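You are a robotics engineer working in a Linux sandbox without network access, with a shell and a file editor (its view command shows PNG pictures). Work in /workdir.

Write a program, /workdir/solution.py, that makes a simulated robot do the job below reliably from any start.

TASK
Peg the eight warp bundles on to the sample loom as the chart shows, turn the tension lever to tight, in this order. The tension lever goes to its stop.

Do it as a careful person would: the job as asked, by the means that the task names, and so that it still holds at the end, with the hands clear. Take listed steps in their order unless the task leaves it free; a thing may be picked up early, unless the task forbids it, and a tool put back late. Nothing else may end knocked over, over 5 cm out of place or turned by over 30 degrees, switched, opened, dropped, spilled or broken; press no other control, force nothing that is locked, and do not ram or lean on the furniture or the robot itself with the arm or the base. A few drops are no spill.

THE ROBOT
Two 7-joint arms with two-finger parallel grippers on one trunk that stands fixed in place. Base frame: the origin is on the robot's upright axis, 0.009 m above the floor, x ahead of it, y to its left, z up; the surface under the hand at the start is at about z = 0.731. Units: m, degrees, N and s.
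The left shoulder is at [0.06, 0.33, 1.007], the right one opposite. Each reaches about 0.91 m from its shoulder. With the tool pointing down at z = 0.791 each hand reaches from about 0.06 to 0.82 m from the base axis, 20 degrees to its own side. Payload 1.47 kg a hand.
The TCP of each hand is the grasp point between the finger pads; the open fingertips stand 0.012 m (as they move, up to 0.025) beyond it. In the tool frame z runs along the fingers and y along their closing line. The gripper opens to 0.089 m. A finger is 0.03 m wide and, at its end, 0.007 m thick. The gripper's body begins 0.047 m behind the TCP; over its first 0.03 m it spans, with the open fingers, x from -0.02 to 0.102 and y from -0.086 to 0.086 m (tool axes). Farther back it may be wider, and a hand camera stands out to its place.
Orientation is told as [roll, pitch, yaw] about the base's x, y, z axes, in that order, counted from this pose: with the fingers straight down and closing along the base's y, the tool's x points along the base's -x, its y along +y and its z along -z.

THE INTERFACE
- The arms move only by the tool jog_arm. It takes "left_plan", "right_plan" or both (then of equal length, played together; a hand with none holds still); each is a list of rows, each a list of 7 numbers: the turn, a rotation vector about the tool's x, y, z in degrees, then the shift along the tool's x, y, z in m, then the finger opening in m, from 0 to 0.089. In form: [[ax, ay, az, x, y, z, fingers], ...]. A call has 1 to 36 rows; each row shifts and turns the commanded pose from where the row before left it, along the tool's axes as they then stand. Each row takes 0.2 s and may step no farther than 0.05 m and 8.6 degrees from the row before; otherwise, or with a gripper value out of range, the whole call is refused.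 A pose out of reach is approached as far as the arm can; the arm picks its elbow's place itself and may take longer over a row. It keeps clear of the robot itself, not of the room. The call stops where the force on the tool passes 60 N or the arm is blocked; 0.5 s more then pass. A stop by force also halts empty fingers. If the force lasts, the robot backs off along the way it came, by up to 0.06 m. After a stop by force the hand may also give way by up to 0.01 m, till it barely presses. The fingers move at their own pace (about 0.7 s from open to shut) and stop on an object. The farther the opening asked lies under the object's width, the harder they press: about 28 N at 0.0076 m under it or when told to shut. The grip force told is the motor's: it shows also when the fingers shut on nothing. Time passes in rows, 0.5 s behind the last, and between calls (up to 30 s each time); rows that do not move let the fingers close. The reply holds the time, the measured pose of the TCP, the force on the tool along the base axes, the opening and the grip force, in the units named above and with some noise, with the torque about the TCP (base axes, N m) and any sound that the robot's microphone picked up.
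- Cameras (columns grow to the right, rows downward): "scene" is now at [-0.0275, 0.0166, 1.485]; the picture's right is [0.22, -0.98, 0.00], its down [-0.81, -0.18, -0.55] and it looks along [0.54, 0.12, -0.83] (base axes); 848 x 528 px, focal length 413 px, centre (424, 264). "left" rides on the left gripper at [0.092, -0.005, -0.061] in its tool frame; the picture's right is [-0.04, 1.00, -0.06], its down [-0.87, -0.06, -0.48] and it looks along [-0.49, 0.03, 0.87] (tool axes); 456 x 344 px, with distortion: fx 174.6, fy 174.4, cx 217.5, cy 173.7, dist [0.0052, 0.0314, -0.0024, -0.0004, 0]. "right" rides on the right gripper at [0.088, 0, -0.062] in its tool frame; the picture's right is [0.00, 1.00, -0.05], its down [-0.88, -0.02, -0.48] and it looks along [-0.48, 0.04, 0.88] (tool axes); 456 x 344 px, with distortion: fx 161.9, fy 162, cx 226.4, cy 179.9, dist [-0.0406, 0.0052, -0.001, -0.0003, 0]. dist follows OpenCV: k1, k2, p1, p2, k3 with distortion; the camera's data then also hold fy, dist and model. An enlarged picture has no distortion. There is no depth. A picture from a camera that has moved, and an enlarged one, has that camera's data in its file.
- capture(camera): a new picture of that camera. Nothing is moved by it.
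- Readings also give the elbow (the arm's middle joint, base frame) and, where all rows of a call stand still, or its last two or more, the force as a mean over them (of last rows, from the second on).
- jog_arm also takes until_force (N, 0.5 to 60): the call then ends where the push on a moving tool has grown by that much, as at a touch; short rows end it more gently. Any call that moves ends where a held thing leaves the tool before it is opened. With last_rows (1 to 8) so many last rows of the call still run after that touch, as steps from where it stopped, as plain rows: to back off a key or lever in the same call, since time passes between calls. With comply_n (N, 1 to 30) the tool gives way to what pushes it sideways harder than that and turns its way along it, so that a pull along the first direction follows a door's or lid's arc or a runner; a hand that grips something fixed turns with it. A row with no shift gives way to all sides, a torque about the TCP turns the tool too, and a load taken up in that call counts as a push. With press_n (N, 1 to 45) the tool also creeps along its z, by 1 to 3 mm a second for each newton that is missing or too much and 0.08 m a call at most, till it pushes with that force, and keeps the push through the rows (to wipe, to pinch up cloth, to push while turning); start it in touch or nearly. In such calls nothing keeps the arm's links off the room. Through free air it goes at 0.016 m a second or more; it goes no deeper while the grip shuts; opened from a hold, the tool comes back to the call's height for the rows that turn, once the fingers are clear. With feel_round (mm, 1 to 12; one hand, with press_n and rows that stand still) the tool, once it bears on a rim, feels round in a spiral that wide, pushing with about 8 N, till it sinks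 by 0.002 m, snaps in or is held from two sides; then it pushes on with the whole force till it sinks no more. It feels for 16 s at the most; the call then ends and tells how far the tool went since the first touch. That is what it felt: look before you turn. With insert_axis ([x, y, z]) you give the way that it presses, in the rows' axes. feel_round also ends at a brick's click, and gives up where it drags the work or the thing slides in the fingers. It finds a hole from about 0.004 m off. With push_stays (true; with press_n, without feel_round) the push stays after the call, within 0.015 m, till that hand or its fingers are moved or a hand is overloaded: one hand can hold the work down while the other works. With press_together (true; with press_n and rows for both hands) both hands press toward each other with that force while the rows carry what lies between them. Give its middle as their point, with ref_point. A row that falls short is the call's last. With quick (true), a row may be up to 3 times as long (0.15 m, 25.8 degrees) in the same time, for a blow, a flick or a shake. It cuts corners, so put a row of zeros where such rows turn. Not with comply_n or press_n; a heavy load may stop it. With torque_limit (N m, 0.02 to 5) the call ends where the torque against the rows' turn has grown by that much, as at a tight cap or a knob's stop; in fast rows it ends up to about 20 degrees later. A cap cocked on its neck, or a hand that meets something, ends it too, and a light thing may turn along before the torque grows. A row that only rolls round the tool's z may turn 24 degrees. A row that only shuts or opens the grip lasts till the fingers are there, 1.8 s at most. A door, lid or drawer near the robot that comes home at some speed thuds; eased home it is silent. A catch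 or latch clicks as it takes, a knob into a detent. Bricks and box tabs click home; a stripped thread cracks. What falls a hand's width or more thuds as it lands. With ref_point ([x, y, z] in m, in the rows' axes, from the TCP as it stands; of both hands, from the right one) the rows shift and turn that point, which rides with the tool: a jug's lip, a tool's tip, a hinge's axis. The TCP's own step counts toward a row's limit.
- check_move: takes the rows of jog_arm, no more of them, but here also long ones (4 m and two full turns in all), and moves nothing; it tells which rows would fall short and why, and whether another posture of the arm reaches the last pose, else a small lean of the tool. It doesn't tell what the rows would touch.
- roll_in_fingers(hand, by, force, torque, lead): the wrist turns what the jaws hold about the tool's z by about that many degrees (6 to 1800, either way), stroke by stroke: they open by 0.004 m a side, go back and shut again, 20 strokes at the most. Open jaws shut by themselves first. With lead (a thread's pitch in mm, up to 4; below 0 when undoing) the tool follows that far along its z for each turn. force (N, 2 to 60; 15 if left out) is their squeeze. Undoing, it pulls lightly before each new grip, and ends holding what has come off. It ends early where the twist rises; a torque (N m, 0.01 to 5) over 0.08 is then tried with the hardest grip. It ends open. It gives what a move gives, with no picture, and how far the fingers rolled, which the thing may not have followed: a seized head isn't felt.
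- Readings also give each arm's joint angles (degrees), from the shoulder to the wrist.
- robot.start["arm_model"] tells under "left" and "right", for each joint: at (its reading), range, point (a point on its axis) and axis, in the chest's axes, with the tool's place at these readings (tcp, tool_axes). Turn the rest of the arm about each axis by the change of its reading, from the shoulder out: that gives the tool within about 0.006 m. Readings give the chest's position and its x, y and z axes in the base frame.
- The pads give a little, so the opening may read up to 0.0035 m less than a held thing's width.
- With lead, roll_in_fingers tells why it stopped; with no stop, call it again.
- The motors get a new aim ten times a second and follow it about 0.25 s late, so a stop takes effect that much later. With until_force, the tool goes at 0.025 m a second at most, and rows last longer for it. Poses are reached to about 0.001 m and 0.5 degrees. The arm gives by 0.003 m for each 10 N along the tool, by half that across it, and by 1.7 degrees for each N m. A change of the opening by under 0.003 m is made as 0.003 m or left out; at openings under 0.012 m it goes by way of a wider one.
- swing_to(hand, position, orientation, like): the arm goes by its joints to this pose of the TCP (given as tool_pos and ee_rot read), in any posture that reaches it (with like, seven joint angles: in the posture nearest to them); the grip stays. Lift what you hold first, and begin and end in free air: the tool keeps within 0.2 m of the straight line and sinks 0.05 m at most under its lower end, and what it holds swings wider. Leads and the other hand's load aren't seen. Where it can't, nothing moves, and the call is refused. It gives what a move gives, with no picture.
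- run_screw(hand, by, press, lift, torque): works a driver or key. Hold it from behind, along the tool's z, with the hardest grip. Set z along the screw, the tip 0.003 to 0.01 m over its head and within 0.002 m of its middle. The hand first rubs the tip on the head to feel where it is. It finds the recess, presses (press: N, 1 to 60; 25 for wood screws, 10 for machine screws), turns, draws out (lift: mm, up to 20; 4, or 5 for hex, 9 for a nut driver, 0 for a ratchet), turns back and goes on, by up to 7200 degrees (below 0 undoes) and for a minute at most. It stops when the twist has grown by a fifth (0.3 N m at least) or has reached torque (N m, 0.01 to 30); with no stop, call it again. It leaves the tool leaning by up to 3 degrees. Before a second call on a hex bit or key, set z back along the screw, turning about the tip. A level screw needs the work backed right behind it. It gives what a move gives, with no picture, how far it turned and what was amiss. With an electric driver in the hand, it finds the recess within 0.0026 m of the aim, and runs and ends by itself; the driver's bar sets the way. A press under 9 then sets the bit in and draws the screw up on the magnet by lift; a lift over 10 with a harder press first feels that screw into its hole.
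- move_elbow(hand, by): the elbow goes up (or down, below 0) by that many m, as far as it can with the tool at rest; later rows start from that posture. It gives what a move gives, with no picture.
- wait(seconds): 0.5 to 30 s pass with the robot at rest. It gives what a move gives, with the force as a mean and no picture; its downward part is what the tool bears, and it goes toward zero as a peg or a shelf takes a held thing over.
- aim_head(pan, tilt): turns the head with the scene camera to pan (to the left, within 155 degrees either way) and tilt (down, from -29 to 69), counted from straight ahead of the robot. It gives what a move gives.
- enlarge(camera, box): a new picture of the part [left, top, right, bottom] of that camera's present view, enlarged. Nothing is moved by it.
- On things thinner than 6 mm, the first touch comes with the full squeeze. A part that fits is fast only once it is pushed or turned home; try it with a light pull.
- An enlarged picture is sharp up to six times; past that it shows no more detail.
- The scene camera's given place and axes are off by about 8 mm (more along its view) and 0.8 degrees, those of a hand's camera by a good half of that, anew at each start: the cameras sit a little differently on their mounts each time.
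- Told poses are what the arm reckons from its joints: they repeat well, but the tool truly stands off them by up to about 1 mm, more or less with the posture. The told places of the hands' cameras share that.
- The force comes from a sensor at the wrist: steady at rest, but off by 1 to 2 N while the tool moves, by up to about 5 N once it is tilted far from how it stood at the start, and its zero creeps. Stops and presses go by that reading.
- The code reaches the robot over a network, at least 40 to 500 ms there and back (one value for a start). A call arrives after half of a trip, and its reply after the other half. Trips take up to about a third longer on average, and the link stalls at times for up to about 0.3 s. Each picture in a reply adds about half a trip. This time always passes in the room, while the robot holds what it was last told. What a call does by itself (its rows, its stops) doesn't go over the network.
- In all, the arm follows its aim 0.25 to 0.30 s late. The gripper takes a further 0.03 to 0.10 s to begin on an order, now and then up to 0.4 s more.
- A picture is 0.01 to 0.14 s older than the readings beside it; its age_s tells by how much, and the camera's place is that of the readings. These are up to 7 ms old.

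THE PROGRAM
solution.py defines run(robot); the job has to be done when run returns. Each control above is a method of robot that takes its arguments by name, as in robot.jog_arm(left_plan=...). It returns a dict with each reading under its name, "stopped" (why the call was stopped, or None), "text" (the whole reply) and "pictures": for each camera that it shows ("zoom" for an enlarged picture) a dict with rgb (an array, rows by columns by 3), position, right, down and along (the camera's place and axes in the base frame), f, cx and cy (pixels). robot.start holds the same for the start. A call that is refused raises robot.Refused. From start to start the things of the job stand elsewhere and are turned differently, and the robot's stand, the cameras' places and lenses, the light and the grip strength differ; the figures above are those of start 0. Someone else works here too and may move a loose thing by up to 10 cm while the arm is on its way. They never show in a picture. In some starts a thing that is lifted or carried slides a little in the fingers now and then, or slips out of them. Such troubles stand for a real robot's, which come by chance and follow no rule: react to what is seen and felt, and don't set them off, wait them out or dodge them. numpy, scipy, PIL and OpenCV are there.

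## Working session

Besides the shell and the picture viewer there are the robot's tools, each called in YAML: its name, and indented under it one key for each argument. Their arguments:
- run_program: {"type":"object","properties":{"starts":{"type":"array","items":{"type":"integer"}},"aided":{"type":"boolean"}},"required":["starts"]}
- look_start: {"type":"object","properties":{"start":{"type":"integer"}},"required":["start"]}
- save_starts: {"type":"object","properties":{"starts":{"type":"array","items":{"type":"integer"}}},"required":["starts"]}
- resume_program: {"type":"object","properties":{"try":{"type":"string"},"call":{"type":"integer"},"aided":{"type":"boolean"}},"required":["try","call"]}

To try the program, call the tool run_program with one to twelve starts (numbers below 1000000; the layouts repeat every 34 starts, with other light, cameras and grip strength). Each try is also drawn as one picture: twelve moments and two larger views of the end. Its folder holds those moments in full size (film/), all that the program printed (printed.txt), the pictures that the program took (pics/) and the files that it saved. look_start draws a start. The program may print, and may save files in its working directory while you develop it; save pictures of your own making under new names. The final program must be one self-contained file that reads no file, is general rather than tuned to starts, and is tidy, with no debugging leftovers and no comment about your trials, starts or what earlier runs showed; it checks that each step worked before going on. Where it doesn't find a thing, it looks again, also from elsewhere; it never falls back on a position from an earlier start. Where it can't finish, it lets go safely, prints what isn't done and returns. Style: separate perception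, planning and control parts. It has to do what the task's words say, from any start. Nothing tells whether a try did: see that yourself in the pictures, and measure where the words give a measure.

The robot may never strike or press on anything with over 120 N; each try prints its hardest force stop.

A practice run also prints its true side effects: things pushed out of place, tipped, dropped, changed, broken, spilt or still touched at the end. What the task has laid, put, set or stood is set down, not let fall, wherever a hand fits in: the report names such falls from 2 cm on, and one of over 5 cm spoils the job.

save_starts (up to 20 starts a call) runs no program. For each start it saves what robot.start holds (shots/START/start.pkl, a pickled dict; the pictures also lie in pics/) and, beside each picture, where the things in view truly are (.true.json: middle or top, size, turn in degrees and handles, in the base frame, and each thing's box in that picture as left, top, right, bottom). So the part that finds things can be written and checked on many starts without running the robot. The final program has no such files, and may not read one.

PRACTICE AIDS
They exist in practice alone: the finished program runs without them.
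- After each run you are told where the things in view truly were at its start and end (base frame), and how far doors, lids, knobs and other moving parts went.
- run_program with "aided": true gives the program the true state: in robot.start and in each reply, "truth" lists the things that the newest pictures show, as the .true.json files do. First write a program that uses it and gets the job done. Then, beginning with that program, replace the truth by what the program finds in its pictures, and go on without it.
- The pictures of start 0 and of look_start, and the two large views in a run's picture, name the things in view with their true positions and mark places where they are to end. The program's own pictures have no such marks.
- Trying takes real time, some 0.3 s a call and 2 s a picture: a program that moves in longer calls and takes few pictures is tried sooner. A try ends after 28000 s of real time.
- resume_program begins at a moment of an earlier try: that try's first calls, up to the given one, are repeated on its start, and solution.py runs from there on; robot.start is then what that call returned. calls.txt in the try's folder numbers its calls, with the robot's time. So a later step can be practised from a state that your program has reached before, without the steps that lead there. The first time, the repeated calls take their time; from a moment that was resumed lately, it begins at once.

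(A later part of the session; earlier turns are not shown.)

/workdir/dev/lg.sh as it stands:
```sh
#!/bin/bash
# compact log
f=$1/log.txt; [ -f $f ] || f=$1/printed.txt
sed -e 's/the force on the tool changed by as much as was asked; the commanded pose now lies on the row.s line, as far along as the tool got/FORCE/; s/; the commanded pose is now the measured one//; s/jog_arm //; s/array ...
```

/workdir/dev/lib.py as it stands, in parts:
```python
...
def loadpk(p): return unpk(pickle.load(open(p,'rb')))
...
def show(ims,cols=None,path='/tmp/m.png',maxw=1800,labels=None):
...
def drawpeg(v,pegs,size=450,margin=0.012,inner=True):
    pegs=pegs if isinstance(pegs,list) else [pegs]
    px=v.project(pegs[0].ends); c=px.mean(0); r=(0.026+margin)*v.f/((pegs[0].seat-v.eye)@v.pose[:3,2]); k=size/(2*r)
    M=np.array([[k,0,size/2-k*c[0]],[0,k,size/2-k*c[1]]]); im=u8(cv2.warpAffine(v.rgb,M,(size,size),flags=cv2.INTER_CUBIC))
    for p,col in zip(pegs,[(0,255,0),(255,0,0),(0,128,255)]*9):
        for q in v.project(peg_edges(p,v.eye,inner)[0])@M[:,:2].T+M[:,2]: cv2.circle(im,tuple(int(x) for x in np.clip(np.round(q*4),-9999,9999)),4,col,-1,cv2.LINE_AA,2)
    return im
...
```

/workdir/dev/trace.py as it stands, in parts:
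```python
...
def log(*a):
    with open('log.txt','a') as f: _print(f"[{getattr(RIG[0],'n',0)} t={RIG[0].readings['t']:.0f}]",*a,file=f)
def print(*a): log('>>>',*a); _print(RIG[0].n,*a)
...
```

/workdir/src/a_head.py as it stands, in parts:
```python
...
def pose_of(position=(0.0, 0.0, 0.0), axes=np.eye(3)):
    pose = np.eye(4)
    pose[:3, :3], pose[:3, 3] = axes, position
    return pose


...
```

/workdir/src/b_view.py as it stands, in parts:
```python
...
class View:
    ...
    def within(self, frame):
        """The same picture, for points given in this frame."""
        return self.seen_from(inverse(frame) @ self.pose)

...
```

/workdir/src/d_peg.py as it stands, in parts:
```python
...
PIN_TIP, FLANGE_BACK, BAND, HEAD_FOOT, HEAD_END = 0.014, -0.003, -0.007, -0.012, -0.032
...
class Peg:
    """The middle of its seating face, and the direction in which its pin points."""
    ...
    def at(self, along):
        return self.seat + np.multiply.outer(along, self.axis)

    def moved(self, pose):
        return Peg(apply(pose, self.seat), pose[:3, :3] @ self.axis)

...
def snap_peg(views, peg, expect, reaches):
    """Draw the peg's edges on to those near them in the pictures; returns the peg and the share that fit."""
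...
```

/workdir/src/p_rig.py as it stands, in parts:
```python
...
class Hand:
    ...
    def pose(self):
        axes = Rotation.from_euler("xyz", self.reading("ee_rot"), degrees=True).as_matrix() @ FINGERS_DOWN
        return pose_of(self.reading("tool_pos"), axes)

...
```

View /tmp/m.png

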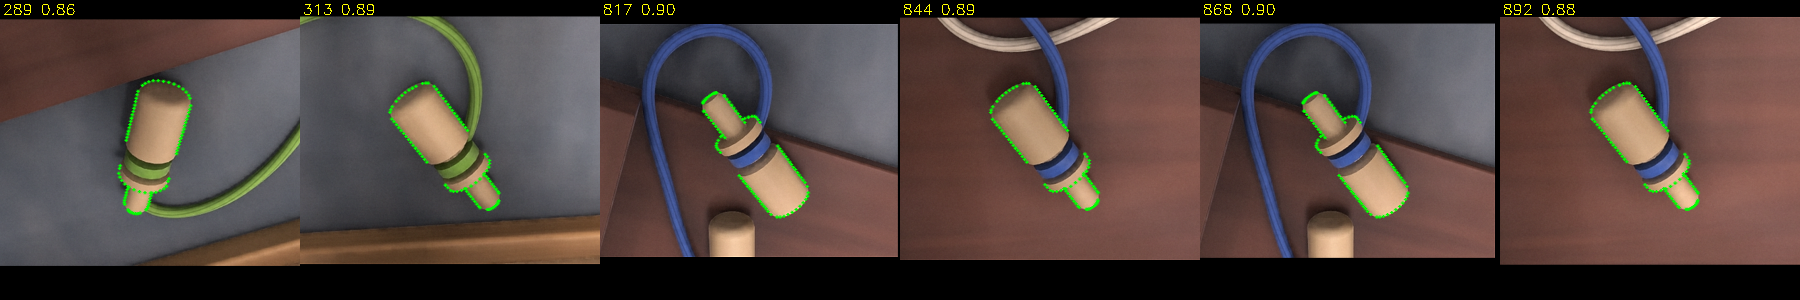

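```bash
cd /workdir && for s in 0 1 2 3 4 5 6 7 8 9 10 11; do echo "== $s"; bash dev/lg.sh runs/019_start$s | grep -E "\] (LANE|hole|enter|push|gap)" | sed 's/ t=[0-9]*//' | python3 -c "
import sys,re
o=''
for l in sys.stdin:
    w=l.split()
    if w[1]=='LANE': print(o) if o else 0; o=w[0]+' L'+w[2]
    elif w[1]=='hole': o+=' h'+re.sub(r' +',',',l.split('hole ')[1].strip().replace('[ ','[')).replace(',0.,]',']').replace(',0.]',']')
    elif w[1]=='enter': o+=' e'+w[3][0]+re.sub(r' +',',',re.search(r'\[[^]]*\]',l[8:]).group(0).replace('[ ','[').replace(' ]',']'))
    elif w[1]=='push': o+=' p'+w[3][0]+w[-1]
    elif w[1]=='gap': o+=' g'+w[3]
print(o)" | awk '{ $3="";$4=""; print}' ; done | cut -c1-200
```

```text
== 0
[77] L5   eT[0.4,-0.7,-3.9] eT[0.7,-0.8,-4.9] pT10 pT11 g0.5 g0.6
[170] L7   eT[-0.4,-1.4,-4.2] eT[-0.2,-2.7,-11.7] pT11 pT6 g0.7 g1.4 pF15 g1.3 pF15 g1.3 pF14
[343] L0   eT[0.2,-6.3,-4.6] eT[0.3,-0.2,-8.3] pT15 pT18 g-0.6 g-1.5
[475] L3   eT[0.2,-0.7,-4.2] eT[0.3,-0.6,-4.3] pT9 pT18 g0.9 g-0.0
[576] L6   eT[0.8,-0.6,-5.] eT[0.3,-0.2,-4.3] pT9 pF18 g-0.2 g0.5 pF17 g0.5
[832] L2   eT[0.6,-0.7,-4.9] eT[0.1,-4.,-11.] pT8 pT10 g0.8 g1.3 pF19 g0.1
[987] L4   eT[0.4,-1.2,-3.7] eT[0.5,0.8,-8.3] pT12 pT15 g-0.1 g-0.1
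== 1
[133] L6  
[143] L6  
[153] L6   eT[0.7,-1.,-5.1] eT[0.,0.1,-4.4] pT9 pT7 g-0.1 g0.3
[255] L7   eT[1.3,-0.8,-3.8] eT[0.3,0.5,-6.6] pT10 pT5 g1.1 g0.7
[349] L4   eT[0.3,-0.7,-4.9] eT[0.3,0.1,-4.4] pT7 pT9 g1.4 pF18 g0.7 g-0.5
[471] L0   eT[0.5,0.1,-4.9] eT[0.3,-0.3,-5.9] pT8 pT7 g0.2 g-0.5
[590] L1   eT[0.2,-0.6,-6.] eT[0.5,0.1,-4.7] pT6 pT7 g1.3 pF17 g0.7 g0.8
[720] L3   eT[0.7,0.1,-5.] eT[0.3,0.2,-4.5] pT8 pT9 g0.6 g-0.8
[831] L2   eT[0.,-0.3,-4.9] eT[0.1,0.4,-3.8] pT9 pT10 g0.3 g-0.5
== 2
[78] L6   eT[0.,-1.4,-5.5] eT[0.1,-0.9,-5.9] pT7 pT7 g2.1 pF19 g0.2 g1.3 pF15 g0.6
[248] L5   eT[0.2,-2.5,-13.7] eT[0.7,-3.7,-11.] pF20 pT5 g-0.3 pF18 g0.8 g2.0 pF15 g1.2
[401] L3   eT[-0.,-1.3,-5.6] eT[1.3,-0.4,-6.4] pT8 pT7 g1.0 g0.4
[481] L7   eT[-0.1,-3.4,-10.3] eT[0.4,-1.4,-14.1] pT8 pF20 g-0.2 g0.5 pF14 g0.6
[608] L4   eT[-0.,-3.5,-14.1] eT[1.,0.,-5.4] pF20 pT10 g0.0 pF18 g0.8 g-0.7
[741] L2   eT[-0.,-4.8,-10.7] eT[0.4,-0.2,-5.] pT8 pT10 g-0.8 g0.3
[833] L0   eT[-0.4,-3.2,-12.6] eT[0.8,-3.3,-11.7] pF20 pT9 g0.1 pF16 g0.2 g1.8 pF19 g0.6
[1029] L1   eT[-0.3,-2.1,-13.4] eT[0.7,0.1,-5.8] pF20 pT8 g0.4 pF17 g0.3 g-0.1
== 3
[78] L6   eT[-0.1,-0.4,-5.5] eT[0.2,0.4,-4.8] pT10 pT11 g0.6 g-0.3
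[172] L1   eT[0.2,-0.3,-5.] eT[-0.2,0.9,-8.4] pT9 pT9 g1.0 g-0.5
[262] L5   eT[0.6,-0.7,-4.9] eT[0.3,0.3,-5.] pT9 pT9 g1.0 g-0.1
[374] L0   eT[0.1,-0.4,-5.] eT[-0.2,0.6,-4.7] pT8 pT12 g1.2 g-0.5
[465] L2   eT[-0.,0.,-5.] eT[-0.,0.6,-4.5] pT10 pT8 g0.4 g0.2
[554] L4   eT[0.2,-0.3,-4.9] eT[-0.5,0.2,-4.6] pT9 pT7 g1.5 pF20 g-0.3 g1.4 pF19 g-0.6
[703] L7   eT[-0.1,-0.3,-5.] eT[-0.5,0.3,-5.4] pT9 pT8 g0.7 g-0.0
== 4
[78] L3   eT[-0.8,-1.4,-8.] eT[0.9,0.1,-5.] pT10 pT9 g1.6 pF18 g1.8 pF16 g1.0 g0.7
[225] L1   eT[0.4,-5.1,-7.4] eT[0.2,-0.4,-7.6] pT15 pT10 g-0.8 g1.2
[371] L6   eT[0.6,-1.3,-3.8] eT[-0.1,-0.9,-10.1] pT12 pT6 g0.3 g1.3 pF11 g1.4 pF11 g1.6 pF12
[567] L4   eT[0.,-1.1,-4.1] eT[-0.4,-0.7,-4.1] pT11 pT11 g0.5 g1.3 pF13 g1.5 pF14 g1.7 pF14
[733] L0   eT[-1.5,0.1,-7.2] eT[0.5,0.6,-4.1] pT10 pT10 g1.5 pF16 g1.1 g0.7
[996] L7   eT[1.,-0.9,-4.3] eT[0.8,-0.1,-4.8] pT11 pT8 g1.4 pF18 g0.6 g1.5 pF13 g2.7 pF13 g1.3 pF13
[1206] L2   eT[-0.5,-2.4,-7.2] eT[0.2,-0.,-4.5] pT10 pT9 g0.8 g1.1
== 5
[78] L5   eT[-0.1,-0.2,-4.7] eT[-0.4,0.1,-5.5] pT12 pT8 g-0.1 g-0.4
[172] L1   eT[0.1,-0.6,-4.8] eT[0.2,0.4,-3.6] pT10 pF16 g0.5 g0.8 pT12 g0.7
[317] L0   eT[0.1,0.2,-4.9] eT[-0.1,0.3,-3.9] pT10 pT10 g0.5 g0.2
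[410] L7   eT[0.1,0.2,-5.] eT[0.,0.2,-4.4] pF18 pT10 g2.6 pF20 g-0.2 g-0.1
[541] L2   eT[-0.2,0.1,-5.2] eT[-0.4,0.4,-4.2] pT10 pT16 g-0.1 g-0.3
[641] L4   eT[0.1,0.2,-5.3] eT[-0.2,0.6,-4.2] pT10 pT10 g0.7 g-0.1
[729] L6   eT[0.1,-0.5,-5.] eT[0.1,0.1,-6.8] pT12 pT11 g-0.4 g-0.1
== 6
[101] L2   eT[0.3,0.3,-4.9] eT[1.1,0.8,-6.5] pT7 pT5 g0.1 g1.3 pF15 g0.4
[206] L7   eT[0.5,0.2,-5.7] eT[0.8,0.4,-4.5] pT6 pT6 g0.6 g0.6
[304] L4   eT[-0.,0.4,-3.3] eT[-0.3,-0.6,-9.7] pT10 pT5 g0.9 g1.4 pF14 g0.7
[419] L0   eT[-0.2,-0.1,-9.8] eT[0.2,0.6,-6.2] pT5 pT4 g0.4 g0.7
[509] L1   eT[0.8,0.1,-5.6] eT[-0.1,0.6,-4.2] pT6 pT7 g1.2 pF15 g0.8 g-0.1
[616] L5   eT[0.6,0.4,-5.7] eT[1.2,0.4,-7.1] pT7 pT4 g-0.2 g1.6 pF15 g0.7
[719] L3   eT[0.7,-0.7,-4.6] eT[-0.7,0.9,-7.7] pT6 pT4 g0.6 g0.3
[1009] L6   eT[1.4,0.4,-7.1] eT[-0.5,0.7,-4.2] pT5 pT6 g2.2 pF18 g0.8 g2.4 pF15 g0.8
== 7
[78] L1   eT[0.1,-1.3,-6.1] eT[0.4,-0.7,-8.3] pT7 pT15 g1.2 g0.3
[174] L5   eT[0.4,-2.5,-6.7] eT[0.1,-0.4,-11.1] pT7 pT5 g2.0 pF17 g0.9 g-0.0
[285] L6   eT[0.5,-5.8,-7.] eT[0.1,0.2,-14.7] pT16 pF20 g0.5 g-0.4 pF13 g1.7 pF13 g1.1
[445] L3   eT[0.4,-6.1,-11.] eT[0.5,0.2,-6.5] pT13 pT7 g-0.1 g0.6
[528] L4   eT[-0.2,-2.9,-12.7] eF[-4.7,2.8,-2.5]
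[546] L4   eT[0.3,-3.,-10.] eT[0.5,0.1,-4.5] pT6 pT9 g0.7 g0.9
[652] L2   eT[0.5,-1.2,-5.9] eT[0.4,-0.5,-12.6] pT7 pT3 g2.0 pF16 g1.1 g1.5 pF16 g1.3 pF16 g1.6 pF16
[838] L0   eT[-0.5,5.4,-6.9] eT[0.2,-0.9,-11.2] pF19 pT6 g23.7 pF16 g9.3 pF16 g7.2 pF16 g1.5 pF18 g0.7
[1052] L7   eT[0.1,-1.4,-6.] eT[-0.,0.2,-5.5] pT8 pT6 g2.7 pF16 g0.7 g1.1
== 8
[78] L3   eT[-0.1,-0.6,-4.4] eT[-0.,0.5,-5.6] pT9 pT10 g1.7 pF16 g0.5 g0.5
[195] L5   eT[-0.3,-1.2,-5.] eT[1.,0.5,-5.] pT10 pT8 g0.7 g0.6
[331] L0   eT[-0.1,-0.8,-4.8] eT[0.,0.2,-4.6] pT11 pT9 g1.8 pF14 g0.8 g0.1
[450] L7   eT[-0.7,-5.7,-7.9] eT[0.9,0.2,-4.9] pT18 pT8 g0.8 g0.7
[566] L6   eT[-0.5,-2.7,-9.] eT[0.2,0.3,-5.1] pT9 pT9 g0.8 g-0.3
[678] L1   eT[-0.7,-0.9,-5.1] eT[0.4,0.,-5.3] pT10 pT8 g1.6 pF15 g0.8 g1.0
[788] L4   eT[-0.5,-1.1,-5.2] eT[-0.3,0.,-5.9] pT8 pT7 g1.3 pF14 g0.1 g1.0
[901] L2   eT[0.2,-0.8,-5.3] eT[0.3,0.7,-5.3] pT13 pT9 g0.2 g-0.0
== 9
[78] L5   eT[0.2,-3.3,-11.1] eT[1.1,1.1,-4.9] pT5 pT6 g0.6 g1.7 pF14 g0.7
[182] L6   eT[0.9,-0.6,-5.] eT[0.2,1.4,-5.] pT7 pT5 g0.9 g2.1 pF13 g0.7
[286] L3   eT[0.3,-2.5,-14.] eT[-0.2,0.9,-7.3] pT2 pT4 g2.0 pF18 g1.0 g2.0 pF15 g0.8
[411] L1   eT[1.1,-2.1,-11.6] eT[1.1,1.,-15.] pT8 pF17 g0.9 g0.7 pF17 g0.8
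[532] L2   eT[-0.6,-1.5,-5.7] eT[0.2,1.8,-10.9] pT7 pT4 g1.2 pF16 g0.7 g1.3 pF16 g1.1
[670] L0   eT[-0.2,-1.1,-6.1] eT[1.2,1.1,-4.9] pT6 pT7 g1.5 pF15 g0.9 g0.8
[778] L7  
[785] L7   eT[1.1,-1.8,-11.4] eT[0.5,1.1,-6.5] pT6 pT6 g1.7 pF18 g2.1 pF20 g0.9 g2.0 pF13 g1.1
[1012] L4   eT[0.2,-6.9,-6.3] eT[0.2,1.1,-5.8] pT19 pT6 g0.4 g1.1
== 10
[80] L1   eT[0.1,-0.8,-4.8] eT[-6.1,1.1,-6.2] pT9 pF14 g0.8 gNone
[199] L5   eT[-0.2,-0.9,-5.1] eT[-0.2,0.9,-5.1] pT10 pT8 g0.8 g0.5
[313] L3   eT[-0.5,-1.,-5.4] eT[-0.1,0.5,-5.2] pT11 pT7 g0.6 g0.7
[404] L6   eT[0.1,-0.8,-5.2] eT[-1.,-0.3,-10.4] pT11 pT10 g-0.2 g1.4 pF15 g0.1
[558] L0   eT[-0.4,-0.8,-5.1] eT[-0.5,0.7,-4.4] pT9 pT8 g1.5 pF16 g0.5 g1.1
[707] L2   eT[-0.2,-1.1,-5.] eT[0.6,0.5,-5.2] pT10 pT8 g0.3 g-0.2
[820] L7   eT[0.5,-0.8,-5.9] eT[-0.3,1.1,-4.5] pT8 pT10 g1.6 pF14 g1.1 g0.2
== 11
[78] L3   eT[0.7,-0.9,-5.3] eT[0.6,-2.4,-14.1] pT8 pF20 g1.3 pF19 g0.2 g0.5 pF17 g2.4 pF17 g2.1 pF18
[410] L4   eT[-0.1,-3.1,-10.6] eT[0.7,0.3,-3.8] pT8 pT12 g-1.4 g-1.3
[510] L0   eT[0.4,-0.5,-6.7] eT[0.8,-3.2,-11.] pT6 pT7 g1.1 g0.5
[631] L1   eT[0.3,-0.4,-4.3] eT[1.3,-0.2,-4.5] pT10 pT14 g0.4 g-0.0
[728] L6   eT[0.5,-0.3,-4.6] eT[1.5,-3.4,-11.3] pT11 pT7 g-0.2 g1.7 pF16 g2.2 pF16 g1.3 pF16
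[1016] L7   eT[0.5,-0.8,-4.3] eT[1.3,-2.5,-11.2] pT11 pT5 g0.4 g2.4 pF16 g2.1 pF15 g0.7
```

```bash
cd /workdir && ls runs | grep 015; cut -c1-170 runs/015_start0/printed.txt | tail -42; bash dev/lg.sh runs/019_start7 | sed 's/ t=[0-9]*//' | awk '{n=substr($1,2)+0} n>=283&&n<=335 || n>=525&&n<=548 || n>=836&&n<=880' | cut -c1-220
```

```text
015_start0
left [-0.173   0.0678  0.    ]
right [-0.1015 -0.2838  0.    ]
-0.003 left 80.4 [-0.6  0.  -1.4] [-0.1 -2.3  3.3] [ 0.19  0.07 -0.01] 0.0156 None ["left joints allow a turn about the tool's z of: [80.0, -260.0]"]
-0.007 left 81.7 [-0.6 -0.5 -4.9] [-0.3 -2.4  4.3] [ 0.09  0.16 -0.04] 0.0156 None ["left joints allow a turn about the tool's z of: [90.0, -260.0]"]
-0.01 left 82.8 [-0.5 -0.5 -6.1] [-1.8 -1.7  8.1] [ 0.12  0.23 -0.04] 0.0156 None ["left joints allow a turn about the tool's z of: [90.0, -260.0]"]
-0.012 left 83.9 [-0.5 -0.4 -6.8] [-4.2 -1.1 12.1] [ 0.18  0.33 -0.05] 0.0156 None ["left joints allow a turn about the tool's z of: [90.0, -260.0]"]
-0.014 left 85.5 [ -0.2  -0.5 -12. ] [-6.8 -1.  16.8] [ 0.25  0.46 -0.04] 0.0156 None ["left joints allow a turn about the tool's z of: [90.0, -260.0]", 'heard: snap']
-0.016 left 86.6 [ -0.1  -0.6 -12.1] [-8.1 -1.7 21.1] [ 0.29  0.48 -0.04] 0.0156 None ["left joints allow a turn about the tool's z of: [90.0, -260.0]"]
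-0.018 left 87.8 [  0.1  -0.6 -12.1] [-10.   -0.6  25.6] [ 0.27  0.5  -0.04] 0.0156 None ["left joints allow a turn about the tool's z of: [90.0, -260.0]"]
-0.021 left 89.5 [ -0.2  -1.1 -17. ] [-13.6   0.1  34.9] [ 0.16  0.55 -0.06] 0.0156 None ["left joints allow a turn about the tool's z of: [90.0, -260.0]"]
back left 90.4 [ -0.5  -1.  -17.1] [-11.4  -3.2  27.6] [ 0.02  0.45 -0.08] 0.0156 None ["left joints allow a turn about the tool's z of: [90.0, -260.0]"]
pull left 91.3 [ -0.5  -1.  -17.1] [-9.4 -4.2 22.9] [ 0.21  0.46 -0.02] 0.0156 None ["left joints allow a turn about the tool's z of: [90.0, -260.0]"]
-0.003 right 93.8 [ 0.  -0.3 -2.5] [ 1.5 -0.2  0.8] [-0.05 -0.03  0.  ] 0.0156 None ["right joints allow a turn about the tool's z of: [260.0, -120.0]"]
-0.007 right 94.9 [ 0.6 -0.8 -4.4] [ 1.  -1.6  3.6] [-0.09  0.07  0.01] 0.0156 None ["right joints allow a turn about the tool's z of: [260.0, -120.0]"]
-0.01 right 96.0 [ 0.9 -0.2 -5.4] [-0.9 -3.   7. ] [-0.1   0.13  0.02] 0.0156 None ["right joints allow a turn about the tool's z of: [260.0, -120.0]"]
-0.012 right 97.5 [ 0.9 -0.3 -9. ] [ 0.1 -2.6  9.1] [-0.11  0.04  0.  ] 0.0156 None ["right joints allow a turn about the tool's z of: [260.0, -120.0]"]
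-0.014 right 98.4 [ 0.9 -0.3 -9.4] [-0.9 -3.2 11.2] [-0.14  0.11  0.01] 0.0156 None ["right joints allow a turn about the tool's z of: [260.0, -120.0]"]
-0.016 right 100.0 [  0.9   0.5 -11.1] [-2.3 -4.1 17.8] [-0.16  0.17  0.  ] 0.0156 None ["right joints allow a turn about the tool's z of: [260.0, -120.0]"]
-0.018 right 101.4 [  1.1   1.  -15.1] [-2.7 -3.7 19.4] [-0.09  0.11  0.02] 0.0156 None ["right joints allow a turn about the tool's z of: [260.0, -120.0]", 'heard: snap'
-0.021 right 102.5 [  1.1   1.1 -15.1] [-3.1 -4.1 23. ] [-0.07  0.17  0.03] 0.0156 None ["right joints allow a turn about the tool's z of: [260.0, -120.0]"]
back right 103.4 [  0.9   0.9 -15.2] [-2.1 -3.9 21.4] [0.04 0.11 0.  ] 0.0156 None ["right joints allow a turn about the tool's z of: [260.0, -120.0]"]
pull right 104.4 [  0.9   0.8 -15.2] [-1.  -3.3 19.4] [0.05 0.06 0.01] 0.0156 None ["right joints allow a turn about the tool's z of: [260.0, -120.0]"]
[-0.0822  0.0253 -0.2014] [ 0.0005 -0.0094 -1.    ] 0.7905164535053147
[0.2548 0.7212 0.2044] [-0.0076 -0.0352 -0.9994] 0.7814081629105083
[284] seek inspect 0.78 [-0.0093 0.0001 0.0417] [-0.35 -0.02 0.94] gap 3.2
[285] seek inspect 0.8 [-0.0123 -0.0001 0.0415] [-0.34 -0.02 0.94] gap 3.2
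[285] inspect [188.4331 108.4667 50.4003] [(0, ([1.3, 0. , 2.7])), (0, ([-1.8, 0. , 2.5]))]
[285] LANE 6 [('left', (0.23), 0), ('right', (0.0), 0)]
[289] hole [-0.2 0.2 0. ]
[290] hole [-0.4 0.2 0. ]
[292] ! enter row 6 (left hand): FORCE [] [(0.016, ([-0.7, 0.5, -0.2])), (0.0157, ([ 0.6, 0.5, -0.6]))]
[294] ! enter row 2 (left hand): it sank and bears again, or is held from two sides [] [(0.016, ([ 0.1, 0.4, -0.4])), (0.0157, ([ 0.6, 0.8, -0.5]))]
[294] enter left True [ 0.5 -5.8 -7. ] [0.5 0.1 0.5]
[295] ! enter row 6 (right hand): FORCE [] [(0.016, ([-0.6, 0.5, -0.4])), (0.0157, ([ 0.7, 0.1, -0.3]))]
[297] ! enter row 2 (right hand): it sank and bears again, or is held from two sides ['heard: snap'] [(0.016, ([-0.4, 0.8, -0.7])), (0.0157, ([1.3, 0.7, 0.3]))]
[297] enter right True [ 0.1 0.2 -14.7] [0.8 0.3 0.5]
[313] ! push_home None ['heard: snap'] [(0.016, ([-0.8, 1.3, 17.7])), (0.0157, ([2., 0., 0.]))]
[318] push left True [[-7, 2, 27], [-7, 2, 27], [-6, 2, 28], [-1, 1, 18]] 16
[525] catch left 0.016 length 0.236 [ 13. 26. 29. 114. 144. 111. 27.]
[527] seek inspect 0.79 [-0.0079 0.0009 0.0409] [-0.34 0.01 0.94] gap 3.4
[528] seek inspect 0.81 [-0.012 0.0004 0.0417] [-0.34 0.01 0.94] gap 3.1
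[528] inspect [113.3487 150.3799 67.9867] [(0, ([2.6, 0. , 1.9])), (0, ([-1.4, 0. , 2.7]))]
[528] LANE 4 [('left', (0.23), 0), ('right', (0.0), 0)]
[532] hole [-0.2 0.1 0. ]
[533] hole [-0.3 -0.3 0. ]
[535] ! enter row 6 (left hand): FORCE [] [(0.0157, ([-1.6, 0.4, -0.1])), (0.0157, ([ 0.8, 0.2, -0.4]))]
[537] ! enter row 2 (left hand): it sank and bears again, or is held from two sides ['heard: snap'] [(0.0157, ([-1.3, -0.3, -0.4])), (0.0157, ([ 0.6, 0.5, -0.3]))]
[537] enter left True [ -0.2 -2.9 -12.7] [ 0.2 -0.3 0.4]
[538] ! enter row 6 (right hand): FORCE [] [(0.0157, ([-1.5, -0.1, -0.8])), (0.0157, ([0.6, 0. , 0.4]))]
[542] enter right False [-4.7 2.8 -2.5] [0.2 0.1 1. ]
[543] ! peg_on None ['heard: pop'] [(0.0157, ([-1.8, 0.1, -1.2])), (0.0157, ([ 0.8, 0.1, -0.6]))]
[545] seek inspect 0.75 [-0.0076 0.0004 0.0412] [-0.34 -0.03 0.94] gap 3.8
[546] seek inspect 0.79 [-0.019 0.0001 0.0382] [-0.61 -0. 0.8 ] gap 12.5
[546] inspect [113.7306 153.2582 69.0798] [(0, ([2.8, 0. , 2.2])), (17, ([-2.7, 0. , 2.3]))]
[546] LANE 4 [('left', (0.23), 0), ('right', (0.0), 0)]
[837] seek inspect 0.77 [-0.0078 0.0006 0.0427] [-0.36 -0.02 0.93] gap 5.3
[838] seek inspect 0.79 [-0.0113 0.0001 0.0406] [-0.34 0.01 0.94] gap 1.8
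[838] inspect [106.9676 72.1539 146.3533] [(1, ([3.2, 0. , 3.8])), (0, ([-0.8, 0. , 1.5]))]
[838] LANE 0 [('left', (0.23), 0), ('right', (0.0), 0)]
[842] hole [-0. -0. 0.]
[843] hole [ 0.3 -0.3 0. ]
[845] ! enter row 6 (left hand): FORCE [] [(0.0157, ([-1.8, 0.3, -1.2])), (0.0157, ([ 0.5, 0.4, -0.3]))]
[847] ! enter row 2 (left hand): it sank and bears again, or is held from two sides [] [(0.0157, ([-1.3, -0.1, -0.5])), (0.0157, ([ 0.4, 0.4, -0.3]))]
[847] enter left True [-0.5 5.4 -6.9] [ 0.4 -0.5 0.6]
[848] ! enter row 6 (right hand): FORCE [] [(0.0157, ([-1.4, 0.4, -1.1])), (0.0157, ([0.5, 0.1, 0.2]))]
[850] ! enter row 2 (right hand): it sank and bears again, or is held from two sides [] [(0.0157, ([-1.6, 0.5, -1.2])), (0.0157, ([ 0.8, 1. , -0.3]))]
[850] enter right True [ 0.2 -0.9 -11.2] [0.4 0.9 0.2]
[874] push left False [[-6, 0, 31], [-6, 0, 32], [-6, 0, 31], [-5, -1, 32]] 19
[880] ! push_home None ['heard: snap'] [(0.0157, ([ 3.9, -0.1, 0.6])), (0.0157, ([-1.9, -4. , 11.3]))]
```

```bash
cd /workdir && cat > /tmp/a.py <<'EOF'
exec(open('/workdir/dev/lib.py').read())
ims=[];labs=[]
for s in (7,9,2,3):
    for f in sorted(glob.glob(f'/workdir/runs/019_start{s}/d_*view_bring_over.pkl'))[4:8]:
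        v,pose,(seat,axis),pts=loadpk(f); held=Peg(seat,axis); v=v.within(pose)
        ims.append(drawpeg(v,held,420,-0.002,True)); labs.append(f'{s} {f[-25:-20]}')
show(ims,4,labels=labs)
EOF
rm -f /tmp/m.png; python3 /tmp/a.py
```

```text
(no output)
```

View /tmp/m.png

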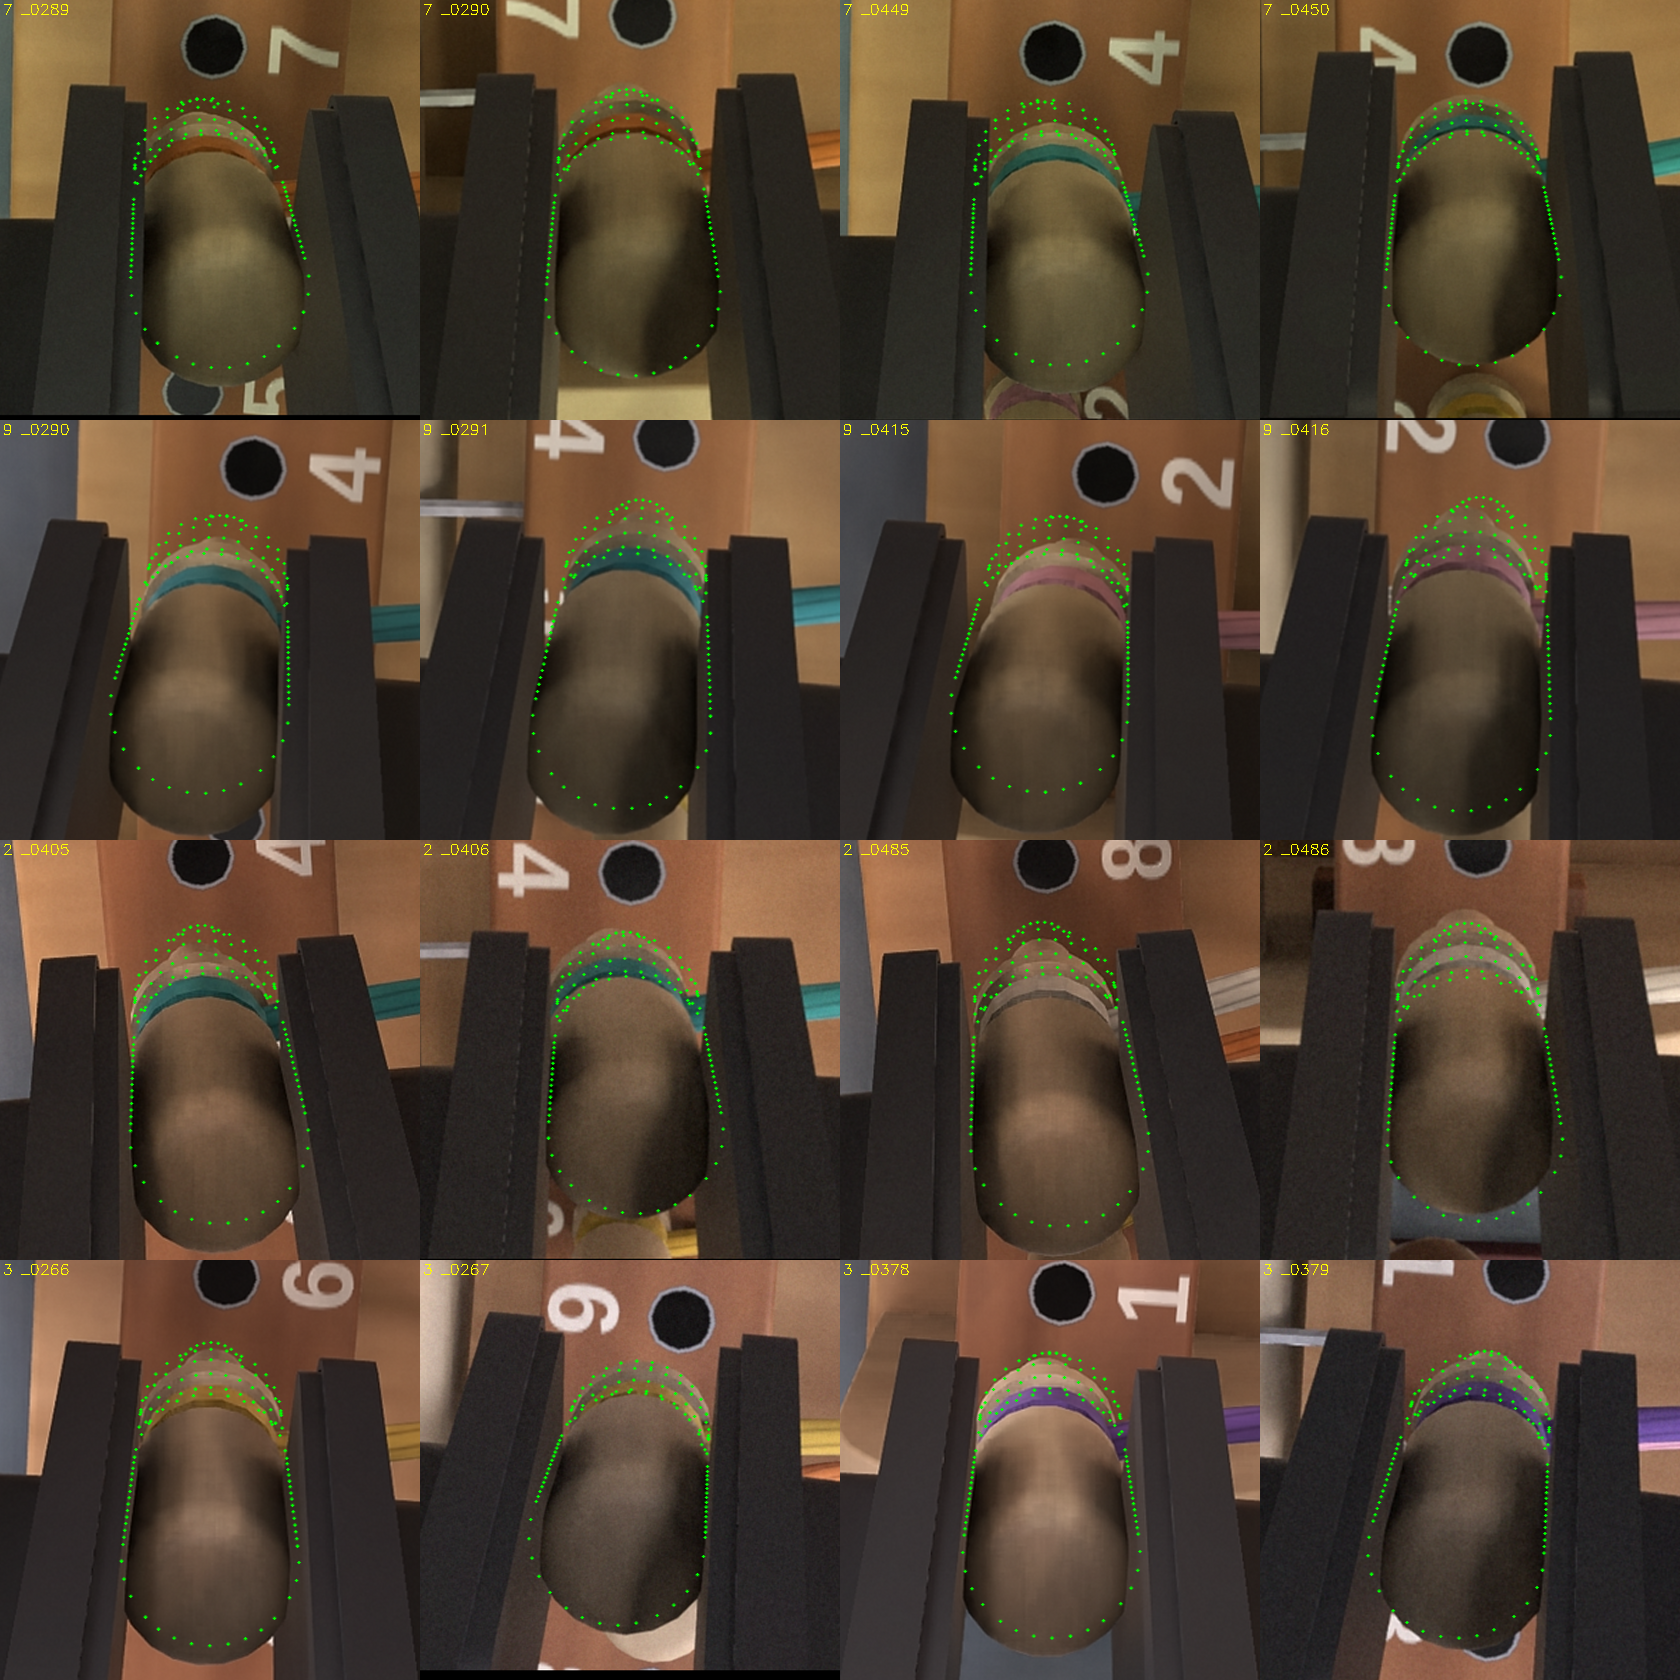

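```bash
cd /workdir && cat > dev/e_own.py <<'EOF'
exec(open('/workdir/dev/lib.py').read())
import re
def own_fit(view, held):
    def as_measured(peg):
        return [*(peg.axis - held.axis) / 0.03, (peg.seat - held.seat) @ held.axis / 0.001]
    fits = [snap_peg([view], held.moved(pose_of([x, y, 0.0])), as_measured, (0.0011, 0.0011, 0.0008, 0.0006))
            for x in np.arange(-0.006, 0.0061, 0.0008) for y in (-0.0007, 0.0007)]
    return max(fits, key=lambda fit: fit[1])
ims=[];labs=[]
for s in range(12):
    L=open(f'/workdir/runs/019_start{s}/log.txt').read().split('\n'); o=[[],[]]
    for k,f in enumerate(sorted(glob.glob(f'/workdir/runs/019_start{s}/d_*view_bring_over.pkl'))):
        v,pose,(seat,axis),pts=loadpk(f); held=Peg(seat,axis); v=v.within(pose); n=int(f[-24:-20])
        p,share=own_fit(v,held)
        d=-(pose[:3,:3]@(p.at(PIN_TIP)-held.at(PIN_TIP)))*1000
        name=['left','right'][k%2]
        e=[l for l in L if f'] enter {name}' in l and 0<int(l[1:].split()[0])-n<16]
        e=np.fromstring(re.search(r'(?:True|False) \[([^]]*)\]',e[0]).group(1),sep=' ') if e else np.full(3,np.nan)
        o[k%2].append(f'{share:.2f} {d[0]:.1f},{d[1]:.1f}/{e[0]:.1f},{e[1]:.1f}')
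        if k in (4,5) or share<0.3: ims.append(drawpeg(v,p,300,-0.003,True)); labs.append(f'{s} {n} {share:.2f}')
    print(s,'L',' | '.join(o[0][:7])); print(s,'R',' | '.join(o[1][:7]))
show(ims[:24],6,labels=labs)
EOF
rm -f /tmp/m.png; python3 dev/e_own.py
```

```text
0 L 0.65 0.4,-1.1/0.4,-0.7 | 0.61 0.1,-1.2/-0.4,-1.4 | 0.59 -0.0,-4.2/0.2,-6.3 | 0.63 0.4,-1.0/0.2,-0.7 | 0.56 0.3,-1.6/0.8,-0.6 | 0.68 1.0,-1.1/0.6,-0.7 | 0.64 0.4,-0.9/0.4,-1.2
0 R 0.61 0.5,-1.4/0.7,-0.8 | 0.73 -1.0,-1.7/-0.2,-2.7 | 0.72 -0.1,-1.8/0.3,-0.2 | 0.73 0.8,-1.5/0.3,-0.6 | 0.71 0.5,-1.8/0.3,-0.2 | 0.76 -0.1,-1.4/0.1,-4.0 | 0.70 0.4,-1.6/0.5,0.8
1 L 0.58 1.0,-1.2/nan,nan | 0.68 0.1,-0.7/0.7,-1.0 | 0.55 0.6,-1.9/0.7,-1.0 | 0.68 0.5,-0.3/1.3,-0.8 | 0.70 -0.0,-0.4/0.3,-0.7 | 0.68 0.6,-0.5/0.5,0.1 | 0.59 0.2,-0.9/0.2,-0.6
1 R 0.52 -0.2,-0.0/nan,nan | 0.55 -0.4,-0.1/0.0,0.1 | 0.55 -0.2,-0.4/0.0,0.1 | 0.52 0.4,-0.0/0.3,0.5 | 0.49 -0.1,0.2/0.3,0.1 | 0.54 0.2,-1.0/0.3,-0.3 | 0.56 0.2,-0.7/0.5,0.1
2 L 0.67 -0.1,-1.9/0.0,-1.4 | 0.70 0.4,-1.9/0.2,-2.5 | 0.64 -0.6,-2.3/-0.0,-1.3 | 0.68 0.4,-2.2/-0.1,-3.4 | 0.70 0.2,-1.8/-0.0,-3.5 | 0.68 -0.4,-2.6/-0.0,-4.8 | 0.70 -0.0,-2.2/-0.4,-3.2
2 R 0.61 0.1,-1.2/0.1,-0.9 | 0.62 0.8,-2.2/0.7,-3.7 | 0.73 1.5,-0.4/1.3,-0.4 | 0.73 0.3,-2.0/0.4,-1.4 | 0.72 0.9,-1.7/1.0,0.0 | 0.71 0.3,-0.9/0.4,-0.2 | 0.57 1.5,-2.4/0.8,-3.3
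3 L 0.74 -0.2,-0.9/-0.1,-0.4 | 0.76 0.0,-0.7/0.2,-0.3 | 0.74 0.3,-0.7/0.6,-0.7 | 0.75 -0.4,-0.8/0.1,-0.4 | 0.81 -0.0,-1.6/-0.0,0.0 | 0.76 -0.2,0.1/0.2,-0.3 | 0.74 0.0,-0.7/-0.1,-0.3
3 R 0.69 -0.7,-0.2/0.2,0.4 | 0.57 -1.0,0.9/-0.2,0.9 | 0.58 -0.2,-0.3/0.3,0.3 | 0.74 -0.3,0.1/-0.2,0.6 | 0.63 -0.9,-0.2/-0.0,0.6 | 0.63 -0.5,-0.2/-0.5,0.2 | 0.71 -0.5,0.1/-0.5,0.3
4 L 0.67 -0.7,-0.8/-0.8,-1.4 | 0.66 0.5,-3.3/0.4,-5.1 | 0.67 1.0,-1.3/0.6,-1.3 | 0.71 0.8,-1.5/0.0,-1.1 | 0.45 -0.9,-0.5/-1.5,0.1 | 0.68 1.5,-1.0/1.0,-0.9 | 0.71 -0.9,-1.6/-0.5,-2.4
4 R 0.63 0.5,-0.1/0.9,0.1 | 0.71 0.2,-0.5/0.2,-0.4 | 0.52 -0.5,1.5/-0.1,-0.9 | 0.58 -0.6,-0.9/-0.4,-0.7 | 0.65 0.2,0.1/0.5,0.6 | 0.67 0.5,-0.8/0.8,-0.1 | 0.70 0.2,-0.1/0.2,-0.0
5 L 0.67 -0.1,-0.3/-0.1,-0.2 | 0.64 -0.5,-0.9/0.1,-0.6 | 0.68 -0.7,-0.0/0.1,0.2 | 0.66 -0.2,-0.3/0.1,0.2 | 0.66 -0.6,-0.4/-0.2,0.1 | 0.66 -0.4,-0.1/0.1,0.2 | 0.68 -0.0,-0.1/0.1,-0.5
5 R 0.56 -1.2,-0.9/-0.4,0.1 | 0.57 -0.9,-1.1/0.2,0.4 | 0.53 -0.6,0.4/-0.1,0.3 | 0.57 -0.8,-0.3/0.0,0.2 | 0.55 -0.8,-0.2/-0.4,0.4 | 0.51 -1.2,0.3/-0.2,0.6 | 0.47 -0.1,-0.2/0.1,0.1
6 L 0.69 -0.0,-0.2/0.3,0.3 | 0.68 0.8,0.1/0.5,0.2 | 0.61 -0.5,0.4/-0.0,0.4 | 0.70 -0.4,-0.2/-0.2,-0.1 | 0.65 0.5,0.3/0.8,0.1 | 0.61 0.6,0.0/0.6,0.4 | 0.64 0.7,-1.0/0.7,-0.7
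6 R 0.65 1.4,0.7/1.1,0.8 | 0.62 1.2,0.0/0.8,0.4 | 0.63 -1.1,0.2/-0.3,-0.6 | 0.59 0.3,0.1/0.2,0.6 | 0.61 0.4,0.6/-0.1,0.6 | 0.52 0.9,-0.2/1.2,0.4 | 0.65 -0.6,0.7/-0.7,0.9
7 L 0.57 0.4,-1.5/0.1,-1.3 | 0.54 0.3,-2.3/0.4,-2.5 | 0.60 -0.1,-1.9/0.5,-5.8 | 0.64 1.7,-2.6/0.4,-6.1 | 0.61 0.9,-2.4/-0.2,-2.9 | 0.59 0.3,-2.5/0.3,-3.0 | 0.66 0.9,-1.6/0.5,-1.2
7 R 0.71 0.2,-2.1/0.4,-0.7 | 0.58 0.0,-1.3/0.1,-0.4 | 0.61 0.4,-0.8/0.1,0.2 | 0.67 -0.1,-0.9/0.5,0.2 | 0.71 -0.3,2.1/-4.7,2.8 | 0.72 0.3,-0.7/0.5,0.1 | 0.73 0.3,-1.6/0.4,-0.5
8 L 0.58 -0.3,-1.9/-0.1,-0.6 | 0.58 0.0,-1.8/-0.3,-1.2 | 0.57 -0.4,-1.7/-0.1,-0.8 | 0.56 -0.9,-4.3/-0.7,-5.7 | 0.64 -0.8,-2.3/-0.5,-2.7 | 0.63 -1.2,-0.8/-0.7,-0.9 | 0.67 -1.1,-1.5/-0.5,-1.1
8 R 0.65 -0.6,1.0/-0.0,0.5 | 0.61 0.5,0.7/1.0,0.5 | 0.73 0.2,-0.4/0.0,0.2 | 0.67 0.2,0.1/0.9,0.2 | 0.61 -0.3,0.7/0.2,0.3 | 0.71 -0.4,0.4/0.4,0.0 | 0.63 -0.2,-0.2/-0.3,0.0
9 L 0.67 -0.7,-2.3/0.2,-3.3 | 0.62 0.9,-1.5/0.9,-0.6 | 0.76 0.0,-2.8/0.3,-2.5 | 0.60 1.3,-2.8/1.1,-2.1 | 0.67 -0.8,-1.9/-0.6,-1.5 | 0.67 -0.8,-2.0/-0.2,-1.1 | 0.73 0.6,-2.4/1.1,-1.8
9 R 0.49 1.1,2.3/1.1,1.1 | 0.58 0.1,1.4/0.2,1.4 | 0.59 -0.4,1.5/-0.2,0.9 | 0.54 1.6,1.4/1.1,1.0 | 0.67 -0.3,1.6/0.2,1.8 | 0.62 0.9,1.3/1.2,1.1 | 0.61 0.2,2.1/0.5,1.1
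10 L 0.58 0.2,-0.9/0.1,-0.8 | 0.65 0.0,-1.7/-0.2,-0.9 | 0.64 -0.6,-1.6/-0.5,-1.0 | 0.65 0.5,-1.4/0.1,-0.8 | 0.63 -0.5,-0.8/-0.4,-0.8 | 0.68 -0.5,-1.9/-0.2,-1.1 | 0.58 0.6,-1.8/0.5,-0.8
10 R 0.74 -1.6,1.2/-6.1,1.1 | 0.62 -0.5,0.9/-0.2,0.9 | 0.71 -0.2,0.6/-0.1,0.5 | 0.75 -1.4,1.5/-1.0,-0.3 | 0.73 -0.0,0.5/-0.5,0.7 | 0.76 0.1,1.0/0.6,0.5 | 0.79 -0.8,1.0/-0.3,1.1
11 L 0.75 0.0,-0.6/0.7,-0.9 | 0.73 -0.2,-0.7/-0.1,-3.1 | 0.74 0.0,-0.2/0.4,-0.5 | 0.67 1.0,-1.1/0.3,-0.4 | 0.72 0.6,-0.0/0.5,-0.3 | 0.73 -0.3,-0.2/0.5,-0.8
11 R 0.63 0.9,-1.8/0.6,-2.4 | 0.50 1.0,-0.6/0.7,0.3 | 0.55 0.7,-1.0/0.8,-3.2 | 0.53 0.6,-1.2/1.3,-0.2 | 0.52 0.7,-1.2/1.5,-3.4 | 0.55 1.3,-1.1/1.3,-2.5
```

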